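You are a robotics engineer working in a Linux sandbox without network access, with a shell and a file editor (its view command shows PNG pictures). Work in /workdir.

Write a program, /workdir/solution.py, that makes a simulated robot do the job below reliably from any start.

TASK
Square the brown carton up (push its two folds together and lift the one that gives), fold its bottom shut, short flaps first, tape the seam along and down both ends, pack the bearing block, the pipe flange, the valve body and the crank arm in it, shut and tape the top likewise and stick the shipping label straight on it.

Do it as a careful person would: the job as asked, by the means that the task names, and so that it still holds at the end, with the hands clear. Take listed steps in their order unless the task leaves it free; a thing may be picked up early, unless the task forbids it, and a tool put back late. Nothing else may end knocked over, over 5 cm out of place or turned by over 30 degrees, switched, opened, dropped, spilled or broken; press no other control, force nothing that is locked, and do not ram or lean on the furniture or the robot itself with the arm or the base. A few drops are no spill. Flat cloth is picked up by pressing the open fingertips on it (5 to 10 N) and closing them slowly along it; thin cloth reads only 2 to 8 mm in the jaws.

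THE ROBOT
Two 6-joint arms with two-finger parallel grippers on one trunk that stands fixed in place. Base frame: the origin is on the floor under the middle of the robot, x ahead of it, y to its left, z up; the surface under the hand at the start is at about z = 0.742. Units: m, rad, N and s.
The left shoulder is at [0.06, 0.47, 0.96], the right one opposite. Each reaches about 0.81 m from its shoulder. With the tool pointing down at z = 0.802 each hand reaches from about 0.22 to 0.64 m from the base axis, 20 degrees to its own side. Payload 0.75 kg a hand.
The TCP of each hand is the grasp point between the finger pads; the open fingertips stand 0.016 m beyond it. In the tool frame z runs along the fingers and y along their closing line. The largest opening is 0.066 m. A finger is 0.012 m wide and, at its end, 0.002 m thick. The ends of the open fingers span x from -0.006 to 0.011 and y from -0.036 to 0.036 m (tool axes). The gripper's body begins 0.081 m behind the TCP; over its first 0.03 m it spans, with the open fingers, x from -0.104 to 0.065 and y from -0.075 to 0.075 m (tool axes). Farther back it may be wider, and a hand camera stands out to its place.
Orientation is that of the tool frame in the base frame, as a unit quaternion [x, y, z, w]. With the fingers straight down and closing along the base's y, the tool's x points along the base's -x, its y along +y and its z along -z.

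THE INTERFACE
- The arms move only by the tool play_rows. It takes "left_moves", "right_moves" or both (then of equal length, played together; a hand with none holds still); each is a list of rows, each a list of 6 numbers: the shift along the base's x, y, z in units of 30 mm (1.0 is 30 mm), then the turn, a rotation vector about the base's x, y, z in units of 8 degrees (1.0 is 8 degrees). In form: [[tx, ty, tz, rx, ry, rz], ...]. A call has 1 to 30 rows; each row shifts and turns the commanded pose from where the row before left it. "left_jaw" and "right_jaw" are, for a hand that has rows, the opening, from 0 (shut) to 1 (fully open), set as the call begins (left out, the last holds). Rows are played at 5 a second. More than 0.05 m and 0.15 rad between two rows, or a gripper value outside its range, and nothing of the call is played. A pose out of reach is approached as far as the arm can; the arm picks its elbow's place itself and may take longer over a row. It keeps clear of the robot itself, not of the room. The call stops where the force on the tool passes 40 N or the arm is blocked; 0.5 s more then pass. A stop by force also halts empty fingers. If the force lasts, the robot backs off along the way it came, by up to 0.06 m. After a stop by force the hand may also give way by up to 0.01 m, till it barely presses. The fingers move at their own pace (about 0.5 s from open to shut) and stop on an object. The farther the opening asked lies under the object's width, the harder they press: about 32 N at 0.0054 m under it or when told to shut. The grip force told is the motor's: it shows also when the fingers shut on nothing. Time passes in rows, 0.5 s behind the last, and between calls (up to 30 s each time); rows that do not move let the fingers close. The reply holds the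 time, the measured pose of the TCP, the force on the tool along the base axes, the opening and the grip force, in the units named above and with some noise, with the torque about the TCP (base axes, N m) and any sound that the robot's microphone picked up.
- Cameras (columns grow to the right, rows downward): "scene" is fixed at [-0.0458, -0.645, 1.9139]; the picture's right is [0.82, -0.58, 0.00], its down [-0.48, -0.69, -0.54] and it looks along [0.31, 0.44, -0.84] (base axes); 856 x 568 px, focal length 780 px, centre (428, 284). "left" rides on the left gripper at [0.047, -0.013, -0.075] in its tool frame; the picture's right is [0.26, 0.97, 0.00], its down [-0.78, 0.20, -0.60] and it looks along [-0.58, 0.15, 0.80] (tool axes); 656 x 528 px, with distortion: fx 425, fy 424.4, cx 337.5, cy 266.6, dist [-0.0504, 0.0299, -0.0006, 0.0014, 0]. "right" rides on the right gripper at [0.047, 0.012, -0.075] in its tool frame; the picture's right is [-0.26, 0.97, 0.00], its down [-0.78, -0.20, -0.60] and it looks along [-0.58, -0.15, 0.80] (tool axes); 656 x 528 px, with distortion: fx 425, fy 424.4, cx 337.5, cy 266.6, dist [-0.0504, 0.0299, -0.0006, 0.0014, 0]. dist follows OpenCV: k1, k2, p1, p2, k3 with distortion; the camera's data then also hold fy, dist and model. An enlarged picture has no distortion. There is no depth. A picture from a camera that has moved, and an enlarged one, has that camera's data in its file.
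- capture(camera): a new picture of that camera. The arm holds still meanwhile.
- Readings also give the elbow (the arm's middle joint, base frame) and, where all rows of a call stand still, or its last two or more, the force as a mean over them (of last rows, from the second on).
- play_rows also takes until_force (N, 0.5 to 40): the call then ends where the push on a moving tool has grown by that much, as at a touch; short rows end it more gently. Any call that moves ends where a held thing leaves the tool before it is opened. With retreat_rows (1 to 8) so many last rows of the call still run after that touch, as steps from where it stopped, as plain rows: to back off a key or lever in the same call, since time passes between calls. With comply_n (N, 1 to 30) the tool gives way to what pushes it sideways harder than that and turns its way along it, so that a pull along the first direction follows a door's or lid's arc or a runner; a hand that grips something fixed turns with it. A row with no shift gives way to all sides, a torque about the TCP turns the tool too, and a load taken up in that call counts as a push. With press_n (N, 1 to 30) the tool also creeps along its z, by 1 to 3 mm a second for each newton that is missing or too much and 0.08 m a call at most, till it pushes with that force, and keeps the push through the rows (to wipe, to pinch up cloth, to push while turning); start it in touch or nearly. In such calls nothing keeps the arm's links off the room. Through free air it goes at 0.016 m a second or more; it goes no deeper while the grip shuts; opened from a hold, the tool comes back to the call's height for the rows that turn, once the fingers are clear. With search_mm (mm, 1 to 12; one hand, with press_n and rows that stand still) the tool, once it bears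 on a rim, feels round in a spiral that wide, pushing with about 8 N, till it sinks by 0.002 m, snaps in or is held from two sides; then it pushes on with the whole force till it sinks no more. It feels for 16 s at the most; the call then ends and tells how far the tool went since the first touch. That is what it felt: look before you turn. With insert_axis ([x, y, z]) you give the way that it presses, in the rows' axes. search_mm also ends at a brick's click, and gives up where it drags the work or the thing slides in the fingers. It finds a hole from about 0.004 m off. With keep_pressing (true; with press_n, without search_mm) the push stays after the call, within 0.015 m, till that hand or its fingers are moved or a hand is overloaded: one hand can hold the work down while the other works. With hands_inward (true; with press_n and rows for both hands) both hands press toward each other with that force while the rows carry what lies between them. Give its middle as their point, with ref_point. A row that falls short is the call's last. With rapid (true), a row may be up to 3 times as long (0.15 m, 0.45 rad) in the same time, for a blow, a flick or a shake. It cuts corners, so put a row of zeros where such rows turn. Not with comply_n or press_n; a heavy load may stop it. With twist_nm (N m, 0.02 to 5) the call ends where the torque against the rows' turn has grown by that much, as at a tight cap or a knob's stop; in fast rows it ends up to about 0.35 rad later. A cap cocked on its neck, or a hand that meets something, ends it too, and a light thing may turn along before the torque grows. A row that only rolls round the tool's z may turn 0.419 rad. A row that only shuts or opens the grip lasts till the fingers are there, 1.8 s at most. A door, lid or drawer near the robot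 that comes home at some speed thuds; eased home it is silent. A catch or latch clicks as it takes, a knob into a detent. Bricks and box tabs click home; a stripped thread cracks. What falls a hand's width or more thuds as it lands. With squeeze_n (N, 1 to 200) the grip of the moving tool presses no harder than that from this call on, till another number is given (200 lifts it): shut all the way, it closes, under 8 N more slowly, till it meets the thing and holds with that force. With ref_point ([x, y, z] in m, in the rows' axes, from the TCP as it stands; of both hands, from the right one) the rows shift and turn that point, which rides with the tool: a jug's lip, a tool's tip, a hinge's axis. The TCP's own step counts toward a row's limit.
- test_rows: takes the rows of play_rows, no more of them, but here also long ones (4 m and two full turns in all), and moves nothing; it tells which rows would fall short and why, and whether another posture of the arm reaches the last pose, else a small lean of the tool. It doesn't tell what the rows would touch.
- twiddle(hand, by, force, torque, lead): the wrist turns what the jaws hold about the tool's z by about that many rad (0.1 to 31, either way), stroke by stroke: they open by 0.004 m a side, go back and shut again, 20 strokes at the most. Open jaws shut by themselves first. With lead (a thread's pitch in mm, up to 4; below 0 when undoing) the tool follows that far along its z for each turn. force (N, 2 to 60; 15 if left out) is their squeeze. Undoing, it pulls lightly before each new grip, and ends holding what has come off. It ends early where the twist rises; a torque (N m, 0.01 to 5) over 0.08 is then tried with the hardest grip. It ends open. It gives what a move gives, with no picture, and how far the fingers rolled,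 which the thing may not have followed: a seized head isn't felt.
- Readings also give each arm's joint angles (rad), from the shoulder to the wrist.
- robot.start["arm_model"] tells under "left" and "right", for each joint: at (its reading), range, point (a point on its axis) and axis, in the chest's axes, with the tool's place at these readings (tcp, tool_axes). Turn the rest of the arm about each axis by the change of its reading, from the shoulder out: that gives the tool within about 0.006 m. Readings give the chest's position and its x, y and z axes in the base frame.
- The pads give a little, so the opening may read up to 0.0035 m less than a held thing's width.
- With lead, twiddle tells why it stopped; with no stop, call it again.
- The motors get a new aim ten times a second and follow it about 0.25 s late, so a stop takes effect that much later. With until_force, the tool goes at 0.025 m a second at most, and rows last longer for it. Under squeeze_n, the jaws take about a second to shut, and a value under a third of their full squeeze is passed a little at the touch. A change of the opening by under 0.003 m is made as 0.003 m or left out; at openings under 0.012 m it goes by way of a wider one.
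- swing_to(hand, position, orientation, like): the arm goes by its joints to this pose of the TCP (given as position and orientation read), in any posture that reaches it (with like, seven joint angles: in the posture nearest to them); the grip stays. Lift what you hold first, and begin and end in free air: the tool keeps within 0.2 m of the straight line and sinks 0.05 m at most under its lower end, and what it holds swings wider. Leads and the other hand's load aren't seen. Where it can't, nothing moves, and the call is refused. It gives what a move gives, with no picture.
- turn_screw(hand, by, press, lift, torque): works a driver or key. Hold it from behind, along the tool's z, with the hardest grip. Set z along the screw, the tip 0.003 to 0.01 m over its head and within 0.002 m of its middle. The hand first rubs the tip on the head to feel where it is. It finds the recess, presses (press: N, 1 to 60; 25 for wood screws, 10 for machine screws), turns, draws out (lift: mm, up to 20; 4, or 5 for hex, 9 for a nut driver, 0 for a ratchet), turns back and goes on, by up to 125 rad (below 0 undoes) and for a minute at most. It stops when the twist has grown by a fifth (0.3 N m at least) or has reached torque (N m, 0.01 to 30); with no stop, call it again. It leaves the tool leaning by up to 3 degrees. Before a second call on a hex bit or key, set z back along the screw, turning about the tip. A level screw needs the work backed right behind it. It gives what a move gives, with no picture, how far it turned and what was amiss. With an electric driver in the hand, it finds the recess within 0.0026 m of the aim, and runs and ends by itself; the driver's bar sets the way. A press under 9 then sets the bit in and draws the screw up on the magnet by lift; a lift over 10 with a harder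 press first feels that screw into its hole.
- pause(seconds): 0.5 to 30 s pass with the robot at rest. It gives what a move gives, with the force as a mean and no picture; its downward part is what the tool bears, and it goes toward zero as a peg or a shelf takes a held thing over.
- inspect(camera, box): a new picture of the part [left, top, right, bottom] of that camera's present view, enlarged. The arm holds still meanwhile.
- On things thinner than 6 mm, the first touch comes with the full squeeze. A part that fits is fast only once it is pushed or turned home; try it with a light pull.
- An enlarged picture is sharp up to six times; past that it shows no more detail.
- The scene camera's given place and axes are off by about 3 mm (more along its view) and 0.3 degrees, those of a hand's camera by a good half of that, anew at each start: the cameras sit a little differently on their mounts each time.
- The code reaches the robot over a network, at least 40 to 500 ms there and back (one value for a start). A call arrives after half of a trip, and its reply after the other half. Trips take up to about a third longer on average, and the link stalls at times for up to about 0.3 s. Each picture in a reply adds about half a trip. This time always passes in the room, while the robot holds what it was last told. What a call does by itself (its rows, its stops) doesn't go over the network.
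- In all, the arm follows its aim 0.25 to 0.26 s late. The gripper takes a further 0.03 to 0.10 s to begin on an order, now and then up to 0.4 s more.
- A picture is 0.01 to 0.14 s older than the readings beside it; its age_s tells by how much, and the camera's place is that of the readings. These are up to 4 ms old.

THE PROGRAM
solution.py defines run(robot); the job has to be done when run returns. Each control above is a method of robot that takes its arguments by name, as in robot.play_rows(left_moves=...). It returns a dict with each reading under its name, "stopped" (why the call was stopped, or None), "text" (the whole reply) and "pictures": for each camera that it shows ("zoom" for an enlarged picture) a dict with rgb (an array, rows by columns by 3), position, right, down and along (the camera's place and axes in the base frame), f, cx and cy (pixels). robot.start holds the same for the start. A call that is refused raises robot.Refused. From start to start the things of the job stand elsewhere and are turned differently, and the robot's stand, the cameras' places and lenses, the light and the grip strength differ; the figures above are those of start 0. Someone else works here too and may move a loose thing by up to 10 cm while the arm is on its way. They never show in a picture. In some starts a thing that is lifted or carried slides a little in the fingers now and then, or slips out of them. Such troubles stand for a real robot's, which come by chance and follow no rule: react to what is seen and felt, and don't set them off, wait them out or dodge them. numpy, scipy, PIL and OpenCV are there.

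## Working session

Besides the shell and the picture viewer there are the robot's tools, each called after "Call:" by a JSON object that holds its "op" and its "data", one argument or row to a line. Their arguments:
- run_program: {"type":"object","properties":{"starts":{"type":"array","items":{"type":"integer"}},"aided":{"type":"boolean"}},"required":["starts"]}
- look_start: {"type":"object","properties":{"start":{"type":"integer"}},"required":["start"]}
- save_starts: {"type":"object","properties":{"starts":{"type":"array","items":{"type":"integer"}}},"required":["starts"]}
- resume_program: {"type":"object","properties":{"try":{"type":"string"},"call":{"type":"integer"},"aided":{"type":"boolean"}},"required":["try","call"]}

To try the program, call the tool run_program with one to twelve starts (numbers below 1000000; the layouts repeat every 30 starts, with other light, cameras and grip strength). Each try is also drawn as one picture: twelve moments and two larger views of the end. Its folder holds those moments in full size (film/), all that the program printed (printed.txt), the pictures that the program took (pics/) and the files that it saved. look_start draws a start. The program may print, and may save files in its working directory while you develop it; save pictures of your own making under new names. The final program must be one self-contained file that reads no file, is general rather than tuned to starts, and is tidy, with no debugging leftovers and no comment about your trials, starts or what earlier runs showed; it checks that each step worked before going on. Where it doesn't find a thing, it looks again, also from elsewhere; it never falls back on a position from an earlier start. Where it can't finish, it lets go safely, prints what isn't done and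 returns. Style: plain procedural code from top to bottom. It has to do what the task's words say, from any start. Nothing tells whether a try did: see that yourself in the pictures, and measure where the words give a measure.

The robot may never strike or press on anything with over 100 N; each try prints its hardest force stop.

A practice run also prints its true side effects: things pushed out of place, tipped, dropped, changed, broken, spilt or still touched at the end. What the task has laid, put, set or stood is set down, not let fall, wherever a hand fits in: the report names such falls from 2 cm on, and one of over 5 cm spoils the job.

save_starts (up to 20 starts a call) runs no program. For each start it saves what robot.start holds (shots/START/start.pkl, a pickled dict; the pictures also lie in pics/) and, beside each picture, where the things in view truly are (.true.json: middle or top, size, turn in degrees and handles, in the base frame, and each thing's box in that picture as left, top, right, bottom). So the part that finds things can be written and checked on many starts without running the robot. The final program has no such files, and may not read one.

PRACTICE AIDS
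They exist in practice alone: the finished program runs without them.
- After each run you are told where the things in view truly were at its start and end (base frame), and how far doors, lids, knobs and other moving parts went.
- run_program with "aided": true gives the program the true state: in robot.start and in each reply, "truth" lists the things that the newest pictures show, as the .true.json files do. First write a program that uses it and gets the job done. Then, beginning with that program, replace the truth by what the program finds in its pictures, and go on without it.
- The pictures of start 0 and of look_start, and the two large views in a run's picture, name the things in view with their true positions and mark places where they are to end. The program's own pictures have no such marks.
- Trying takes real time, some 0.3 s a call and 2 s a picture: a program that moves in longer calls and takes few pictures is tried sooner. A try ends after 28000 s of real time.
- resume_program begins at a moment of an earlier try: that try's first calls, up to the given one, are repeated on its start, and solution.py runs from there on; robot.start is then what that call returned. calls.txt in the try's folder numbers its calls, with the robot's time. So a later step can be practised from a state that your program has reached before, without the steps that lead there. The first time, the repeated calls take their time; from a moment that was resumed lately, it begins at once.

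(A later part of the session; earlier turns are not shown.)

View /tmp/m.png

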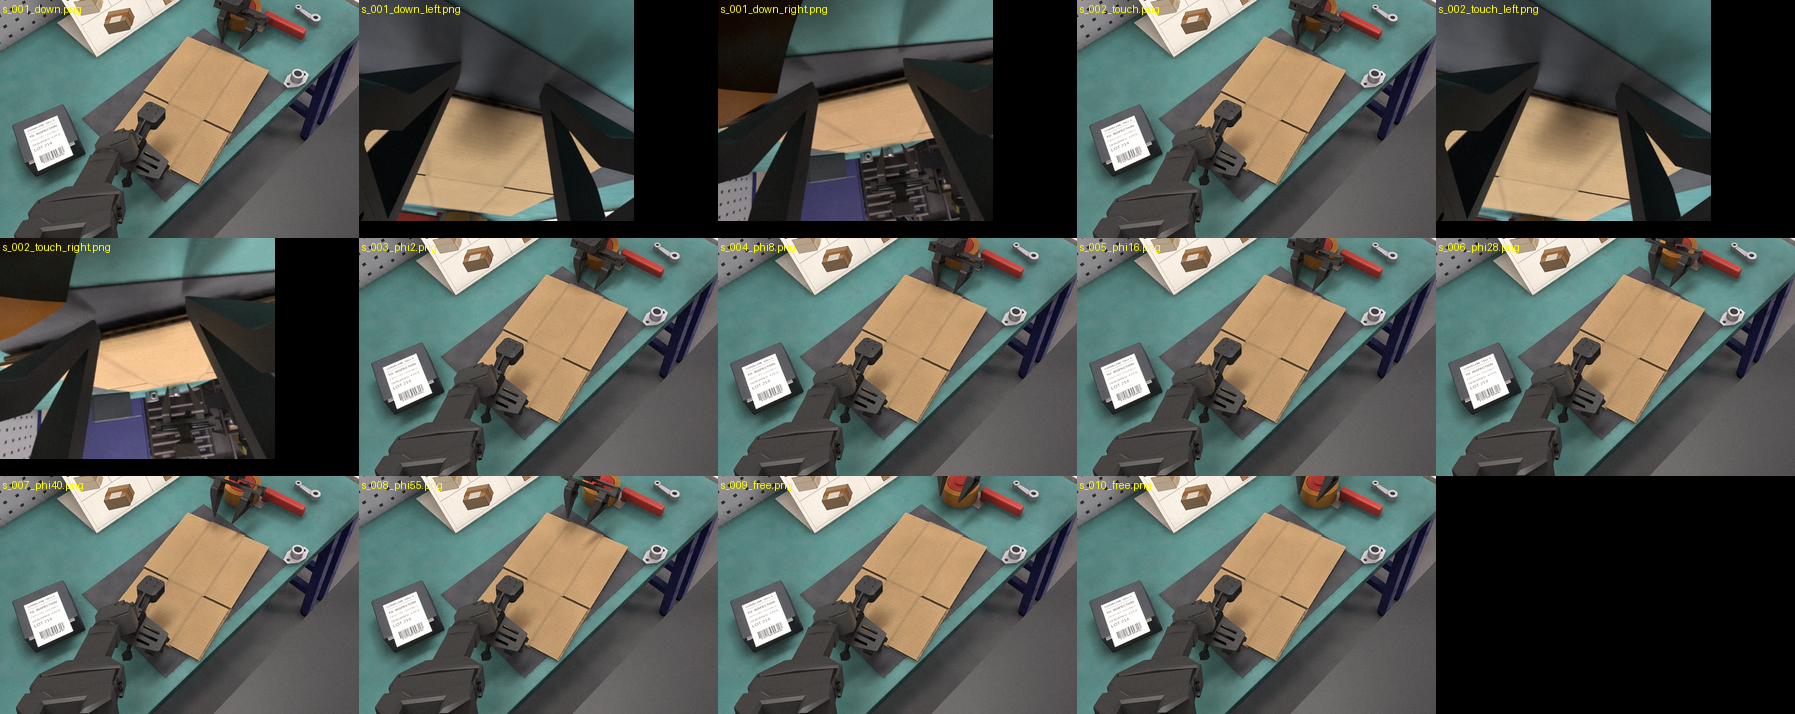

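```bash
cd /workdir && ls -la . src tools runs && cat solution.py
```

```text
.:
total 40
drwxr-xr-x  8 agent agent 4096 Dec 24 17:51 .
drwxr-xr-x 22 root  root  4096 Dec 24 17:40 ..
drwxr-xr-x  2 agent agent 4096 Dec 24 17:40 pics
drwxr-xr-x 12 agent agent 4096 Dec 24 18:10 runs
drwxr-xr-x 32 agent agent 4096 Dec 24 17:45 shots
-rw-r--r--  1 agent agent 1190 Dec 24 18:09 solution.py
drwxr-xr-x  3 agent agent 4096 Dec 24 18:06 src
drwxr-xr-x  3 agent agent 4096 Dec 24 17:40 start0
drwxr-xr-x  2 agent agent 4096 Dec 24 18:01 tools

runs:
total 48
drwxr-xr-x 12 agent agent 4096 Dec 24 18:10 .
drwxr-xr-x  8 agent agent 4096 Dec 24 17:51 ..
drwxr-xr-x  4 agent agent 4096 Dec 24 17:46 003_start6
drwxr-xr-x  4 agent agent 4096 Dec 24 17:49 004_start7
drwxr-xr-x  4 agent agent 4096 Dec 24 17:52 005_start19
drwxr-xr-x  4 agent agent 4096 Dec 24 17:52 005_start2
drwxr-xr-x  4 agent agent 4096 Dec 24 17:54 006_start19
drwxr-xr-x  4 agent agent 4096 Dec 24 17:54 006_start2
drwxr-xr-x  4 agent agent 4096 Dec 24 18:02 007_start19
drwxr-xr-x  4 agent agent 4096 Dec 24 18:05 008_start8
drwxr-xr-x  4 agent agent 4096 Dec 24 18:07 009_start8
drwxr-xr-x  4 agent agent 4096 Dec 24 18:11 010_start8

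src:
total 56
drwxr-xr-x 3 agent agent  4096 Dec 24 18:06 .
drwxr-xr-x 8 agent agent  4096 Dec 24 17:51 ..
drwxr-xr-x 2 agent agent  4096 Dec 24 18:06 __pycache__
-rw-r--r-- 1 agent agent  2695 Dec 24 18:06 dev.py
-rw-r--r-- 1 agent agent  1937 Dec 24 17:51 dev0.py
-rw-r--r-- 1 agent agent  3547 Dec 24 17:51 geom.py
-rw-r--r-- 1 agent agent  6649 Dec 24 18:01 motion.py
-rw-r--r-- 1 agent agent  4158 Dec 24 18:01 survey.py
-rw-r--r-- 1 agent agent 14245 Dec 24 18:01 vision.py

tools:
total 20
drwxr-xr-x 2 agent agent 4096 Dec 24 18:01 .
drwxr-xr-x 8 agent agent 4096 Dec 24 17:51 ..
-rwxr-xr-x 1 agent agent  347 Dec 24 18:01 last.sh
-rw-r--r-- 1 agent agent  820 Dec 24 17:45 mont.py
-rw-r--r-- 1 agent agent  898 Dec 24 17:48 topdown.py
import sys; sys.path.insert(0,'/workdir/src')
from survey import *
from dev import *
hook()
def run(robot):
    S=load(robot,'008_start8','cal')
    x=S['flat'];C=lying(*x);yaw=x[2]
    RL=leaning(15*DEG,yaw-np.pi/2,yaw)
    def RR(t): return leaning(t*DEG,yaw+np.pi/2,yaw+np.pi)
    def PL(u,z): return tip_pose(at(C,(u,0,z-BOARD)),RL)
    def PR(u,z,t): return tip_pose(at(C,(u,0,z-BOARD)),RR(t))
    move(S,PL(-0.13,0.08),PR(0.285,0.08,35),jaws={'left':0.05,'right':0.05})
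    move(S,PL(-0.13,0.015),PR(0.285,0.015,35));settle(S,'left','right');show(S)
    for z in (0.008,0.004,0.0,-0.004):
        move(S,PL(-0.13,z),PR(0.285,z,35));show(S,z)
    snap(S,'down',cams=HANDS)
    move(S,PL(-0.114,0.0),PR(0.262,0.0,35),step=0.005);show(S,'touch');snap(S,'touch',cams=HANDS)
    def arc(phi,r): 
        return 0.11+r*np.cos(phi*DEG)+0.008*np.sin(phi*DEG),r*np.sin(phi*DEG)-0.008*np.cos(phi*DEG)+0.008
    for phi,r in ((2,0.148),(8,0.146),(16,0.145),(28,0.142),(40,0.14),(55,0.135)):
        move(S,PL(-0.114,0.0),PR(*arc(phi,r),35+phi*0.3),step=0.008);show(S,phi);snap(S,'phi%d'%phi)
    save(S,'up')
    go(S,'right',PR(0.27,0.13,50),step=0.01);snap(S,'free');rest(S,10);snap(S,'free')
```

```bash
cd /workdir && cat src/geom.py src/motion.py src/dev.py
```

```text
import numpy as np
import cv2
from scipy.spatial.transform import Rotation

HANDS = ("left", "right")
SIDE = {"left": 1.0, "right": -1.0}
EX, EY, EZ = np.eye(3)
DEG = np.pi / 180
TABLE_Z = 0.740
MAT_Z = 0.742


def vec(*a):
    return np.array(a, float)


def unit(v):
    return np.asarray(v, float) / max(np.linalg.norm(v), 1e-12)


def rot(v):
    return cv2.Rodrigues(np.asarray(v, float).reshape(3, 1))[0]


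def rotvec(R):
    return Rotation.from_matrix(R).as_rotvec()


def wrap(a):
    return (a + np.pi) % (2 * np.pi) - np.pi


def pose(p=(0, 0, 0), R=None):
    T = np.eye(4)
    T[:3, 3] = p
    if R is not None:
        T[:3, :3] = R
    return T


def inv(T):
    return pose(-T[:3, :3].T @ T[:3, 3], T[:3, :3].T)


def at(T, p):
    return np.asarray(p, float) @ T[:3, :3].T + T[:3, 3]


def shifted(T, d):
    return pose(T[:3, 3] + d, T[:3, :3])


def turned(T, v, about):
    R = rot(v)
    return pose(about + R @ (T[:3, 3] - about), R @ T[:3, :3])


def blend(A, B, s):
    return pose(A[:3, 3] + s * (B[:3, 3] - A[:3, 3]), rot(s * rotvec(B[:3, :3] @ A[:3, :3].T)) @ A[:3, :3])


def gap(A, B):
    return np.linalg.norm(A[:3, 3] - B[:3, 3]), np.linalg.norm(rotvec(B[:3, :3] @ A[:3, :3].T))


def axes(z, y):
    """Tool axes with the fingers along z and their closing line as near to y as can be."""
    z = unit(z)
    x = unit(np.cross(y, z))
    return np.column_stack([x, np.cross(z, x), z])


# ---------------------------------------------------------------- arm model

UPPER_ARM, FOREARM, HAND_LENGTH, ELBOW_OFFSET = 0.3058, 0.300, 0.1997, 0.1959
JOINT_LOW = vec(-3.054, -1.815, 0.035, -3.054, -1.833, -3.054)
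JOINT_HIGH = vec(3.054, 1.222, 3.107, 3.054, 2.199, 3.054)


def shoulder(hand):
    return vec(0.06, 0.47 * SIDE[hand], 0.96)


def ry(a):
    c, s = np.cos(a), np.sin(a)
    return np.array([[c, 0, s], [0, 1, 0], [-s, 0, c]])


def rz(a):
    c, s = np.cos(a), np.sin(a)
    return np.array([[c, -s, 0], [s, c, 0], [0, 0, 1]])


def arm_chain(hand, q):
    """Tool pose, and a point and the axis of each joint, for six joint angles."""
    s = -SIDE[hand]
    R0 = rz(s * q[0])
    base = shoulder(hand)
    elbow = base + R0 @ ry(q[1] + ELBOW_OFFSET)[:, 2] * UPPER_ARM
    R2 = R0 @ ry(q[1] + q[2])
    wrist = elbow + R2[:, 2] * FOREARM
    R3 = R2 @ rz(s * q[3])
    R5 = R3 @ ry(q[4]) @ rz(s * q[5])
    points = np.array([base, base, elbow, wrist, wrist, wrist])
    dirs = np.array([s * EZ, R0[:, 1], R0[:, 1], s * R2[:, 2], R3[:, 1], s * R5[:, 2]])
    return pose(wrist + R5[:, 2] * HAND_LENGTH, R5), points, dirs


def arm_solutions(hand, T):
    """The elbow-up joint angles for a tool pose, wrist bent down first; none where it is out of reach."""
    s = -SIDE[hand]
    w = T[:3, 3] - T[:3, 2] * HAND_LENGTH - shoulder(hand)
    r, d = np.hypot(w[0], w[1]), np.linalg.norm(w)
    if d >= UPPER_ARM + FOREARM or d < 0.05:
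        return []
    bend = np.arccos((d * d - UPPER_ARM ** 2 - FOREARM ** 2) / (2 * UPPER_ARM * FOREARM))
    upper = np.arctan2(r, w[2]) - np.arctan2(FOREARM * np.sin(bend), UPPER_ARM + FOREARM * np.cos(bend))
    yaw = np.arctan2(w[1], w[0])
    M = (rz(yaw) @ ry(upper + bend)).T @ T[:3, :3]
    a, b, c = np.arctan2(M[1, 2], M[0, 2]), np.arccos(np.clip(M[2, 2], -1, 1)), np.arctan2(M[2, 1], -M[2, 0])
    first = [s * yaw, upper - ELBOW_OFFSET, bend + ELBOW_OFFSET]
    return [vec(*first, s * a, b, s * c), vec(*first, wrap(s * a + np.pi), -b, wrap(s * c + np.pi))]


def reach(hand, T):
    return np.linalg.norm(T[:3, 3] - T[:3, 2] * HAND_LENGTH - shoulder(hand))
from vision import *

# ---------------------------------------------------------------- moving

JAW = 0.066
TIP = vec(0.004, 0, 0.016)


class Trouble(Exception):
    """A step that can't be finished."""


def note(*a):
    pass


def begin(robot):
    S = {"robot": robot, "reply": robot.start, "errors": np.zeros(len(ERRORS_SPREAD)), "errors cov": np.diag(ERRORS_SPREAD ** 2),
         "order": {}, "aim": {}, "bias": {hand: np.zeros(6) for hand in HANDS}}
    for hand in HANDS:
        resume_from_here(S, hand)
    return S


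def read_pose(S, hand):
    reply = S["reply"]
    return pose(reply[hand + "_position"], Rotation.from_quat(reply[hand + "_orientation"]).as_matrix())


def offsets(S, hand):
    return S["errors"][ERRORS_AT[hand]:ERRORS_AT[hand] + 6]


def tool(S, hand):
    """Where the tool truly is."""
    q = read_joints(S["reply"], hand)
    return arm_chain(hand, q + offsets(S, hand))[0] @ inv(arm_chain(hand, q)[0]) @ read_pose(S, hand)


def tip(S, hand):
    return at(tool(S, hand), TIP)


def tip_pose(p, R):
    return pose(p - R @ TIP, R)


def width(S, hand):
    return S["reply"][hand + "_grip_width"]


def resume_from_here(S, hand):
    S["order"][hand] = read_pose(S, hand)
    S["aim"][hand] = tool(S, hand)
    S["bias"][hand] = np.zeros(6)


def orders_for(S, hand, path):
    """The poses to command so that the tool truly follows the path."""
    q, bias, orders = read_joints(S["reply"], hand), S["bias"][hand], []
    for T in path:
        found = arm_solutions(hand, T)
        if found:
            q = min(found, key=lambda s: np.abs(wrap(s - q))[3:].sum())
        T = arm_chain(hand, q - offsets(S, hand))[0] @ inv(arm_chain(hand, q)[0]) @ T
        orders.append(pose(T[:3, 3] + bias[:3], rot(bias[3:]) @ T[:3, :3]))
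    return orders


def follow(S, left=None, right=None, jaws=None, **options):
    """Play paths of true tool poses, one pose to a row. Returns why they were cut short, or None."""
    paths = {hand: list(path) for hand, path in zip(HANDS, (left, right)) if path is not None}
    count = max(len(path) for path in paths.values())
    paths = {hand: path + path[-1:] * (count - len(path)) for hand, path in paths.items()}
    done = 0
    while done < count:
        orders = {hand: orders_for(S, hand, path[done:done + 30]) for hand, path in paths.items()}
        rows, used = {hand: [] for hand in paths}, 0
        for k in range(min(30, count - done)):
            gaps = [gap(S["order"][hand], orders[hand][k]) for hand in paths]
            parts = min(30, max(1, *(int(np.ceil(max(d / 0.048, a / 0.145))) for d, a in gaps)))
            if len(rows[next(iter(paths))]) + parts > 30:
                break
            for hand in paths:
                A, B = S["order"][hand], orders[hand][k]
                row = np.concatenate([(B[:3, 3] - A[:3, 3]) / 0.03, rotvec(B[:3, :3] @ A[:3, :3].T) / (8 * DEG)]) / parts
                rows[hand] += [row.tolist()] * parts
                S["order"][hand], S["aim"][hand] = B, paths[hand][done + k]
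            used += 1
        call = dict(options)
        for hand in paths:
            call[hand + "_moves"] = rows[hand]
            if jaws and hand in jaws and done == 0:
                call[hand + "_jaw"] = float(np.clip(jaws[hand] / JAW, 0, 1))
        S["reply"] = S["robot"].play_rows(**call)
        done += used
        if S["reply"]["stopped"]:
            note("stopped", S["reply"]["stopped"])
            for hand in paths:
                resume_from_here(S, hand)
            return S["reply"]["stopped"]
    return None


def move(S, left=None, right=None, step=0.035, turn=0.14, **options):
    """Straight lines through one pose or a list of poses for each hand; lists are walked side by side."""
    goals = {hand: [g] if isinstance(g, np.ndarray) else list(g) for hand, g in zip(HANDS, (left, right)) if g is not None}
    paths, last = {hand: [] for hand in goals}, dict(S["aim"])
    for k in range(max(len(g) for g in goals.values())):
        ahead = {hand: g[min(k, len(g) - 1)] for hand, g in goals.items()}
        count = max(1, *(int(np.ceil(max(np.divide(gap(last[hand], T), (step, turn))) - 1e-6)) for hand, T in ahead.items()))
        for hand, T in ahead.items():
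            paths[hand] += [blend(last[hand], T, (i + 1) / count) for i in range(count)]
            last[hand] = T
    return follow(S, **paths, **options)


def go(S, hand, goal, jaw=None, **options):
    return move(S, **{hand: goal}, jaws=None if jaw is None else {hand: jaw}, **options)


def set_jaw(S, hand, opening, rows=3, **options):
    follow(S, **{hand: [S["aim"][hand]] * rows}, jaws={hand: opening}, **options)
    return width(S, hand)


def lag(S, hand):
    """How far the tool is from its aim: shift and turn."""
    A, T = S["aim"][hand], tool(S, hand)
    return np.concatenate([A[:3, 3] - T[:3, 3], rotvec(A[:3, :3] @ T[:3, :3].T)])


def settle(S, *hands, within=0.002, tries=3):
    """In free air, take out what the soft joints leave between the aim and the tool."""
    for _ in range(tries):
        off = [hand for hand in hands if np.linalg.norm(lag(S, hand)[:3]) > within or np.linalg.norm(lag(S, hand)[3:]) > 0.03]
        if not off:
            return
        for hand in off:
            limit = np.repeat([0.02, 0.12], 3)
            S["bias"][hand] = np.clip(S["bias"][hand] + 0.85 * lag(S, hand), -limit, limit)
        follow(S, **{hand: [S["aim"][hand]] for hand in off})


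def rest(S, seconds=0.5):
    S["reply"] = S["robot"].pause(seconds=seconds)


def look(S, camera):
    return make_view(S, camera, S["robot"].capture(camera=camera)["pictures"][camera], S["reply"])


def look_closely(S, points):
    """An enlarged picture of the scene camera round these points."""
    picture = S["scene"]
    h, w = picture["rgb"].shape[:2]
    uv = project(picture, points)
    size = min(max(np.ptp(uv[:, 0]) / w, np.ptp(uv[:, 1]) / h, 1 / 6) * vec(w, h), vec(w, h), key=lambda s: s[0])
    corner = np.clip((uv.min(0) + uv.max(0) - size) / 2, 0, vec(w, h) - size)
    box = [int(round(v)) for v in (*corner, *(corner + size))]
    return make_view(S, "scene", S["robot"].inspect(camera="scene", box=box)["pictures"]["zoom"], S["reply"])


def leaning(tilt, towards, closing):
    """Tool axes with the fingers down, leant by tilt so that they point towards a bearing, closing along another."""
    z = vec(np.sin(tilt) * np.cos(towards), np.sin(tilt) * np.sin(towards), -np.cos(tilt))
    lean = rot(unit(np.cross(-EZ, z)) * abs(tilt))
    return lean @ axes(-EZ, vec(np.cos(closing), np.sin(closing), 0))


def parked(hand):
    return pose((0.27, 0.40 * SIDE[hand], 1.0), axes(-EZ, EY))
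import pickle,sys,os,json
import motion
from motion import *
LOG=[None]
def fmt(x):
    if isinstance(x,np.ndarray): return np.round(x,4).tolist() if x.dtype.kind=='f' else x.tolist()
    if isinstance(x,(float,np.floating)): return round(float(x),4)
    if isinstance(x,(tuple,list)): return [fmt(y) for y in x]
    if isinstance(x,dict): return {k:fmt(y) for k,y in x.items()}
    return x
def L(*a):
    if LOG[0] is None: LOG[0]=open('log.txt','w')
    print(*[fmt(x) for x in a],file=LOG[0],flush=True)
def hook():
    for m in list(sys.modules.values()):
        if getattr(m,'__file__','') and str(m.__file__).startswith('/workdir/src') and hasattr(m,'note'): m.note=L
def save(S,tag):
    n=S['robot']._n-1
    d={k:v for k,v in S.items() if k not in('robot','views')}
    d['scene']={k:v for k,v in d['scene'].items() if k in('rgb','T','f','c','camera','read')}
    pickle.dump(d,open(f'state_{tag}.pkl','wb')); L('== saved',tag,'call',n,'t',S['reply']['t'])
def load(robot,run,tag):
    S=pickle.load(open(f'/workdir/runs/{run}/state_{tag}.pkl','rb')); S['robot']=robot
    return S
def truth(r):
    return {t['name'].replace('brown carton ',''):t for t in r.get('truth',[])}
def show(S,tag='',hands=HANDS):
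    r=S['reply']
    for h in hands: L(tag,h,'t',r['t'],'tip',tip(S,h),'lag',(lag(S,h)[:3]*1000).round(1),(lag(S,h)[3:]/DEG).round(1),'F',r[h+'_contact_force'],'w',width(S,h))
def angles(S,tag='',r=None):
    t=truth(r or S['reply'])
    c=t.get('brown carton',{})
    L(tag,'carton',c.get('centre'),c.get('yaw'),c.get('tilt'),{''.join(w[0] if w!='back' else 'k' for w in k.split()):v['now'] for k,v in t.items() if 'now' in v})
def snap(S,tag,c=(0.42,0,0.8),r=0.22,cams=()):
    uv=project(S['scene'],np.array(c)+block((-r*0.7,-r,-0.06),(r*0.7,r,r*0.5)))
    h,w=S['scene']['rgb'].shape[:2]
    k=min(1,max(np.ptp(uv[:,0])/w,np.ptp(uv[:,1])/h,1/6));size=k*vec(w,h)
    co=np.clip((uv.min(0)+uv.max(0)-size)/2,0,vec(w,h)-size)
    rr=S['robot'].inspect(camera='scene',box=[int(v) for v in (*co,*(co+size))])
    S['snapn']=S.get('snapn',0)+1
    cv2.imwrite(f"s_{S['snapn']:03d}_{tag}.png",rr['pictures']['zoom']['rgb'][...,::-1])
    for cam in cams:
        cv2.imwrite(f"s_{S['snapn']:03d}_{tag}_{cam}.png",S['robot'].capture(camera=cam)['pictures'][cam]['rgb'][...,::-1])
    if 'truth' in rr: angles(S,tag,rr)
    return rr
def draw(v,groups):
    im=v['rgb'].copy()
    im[v['hidden']>0]=im[v['hidden']>0]//2+np.array([0,0,60],'u1')
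    for name,sol in groups:
        s=outline_samples(v,v['T'],sol,3)
        if len(s):
            for p in project(v,edge_points(sol.reshape(-1,3),s)): cv2.circle(im,(int(round(p[0])),int(round(p[1]))),1,(255,0,255),-1)
    return im
```

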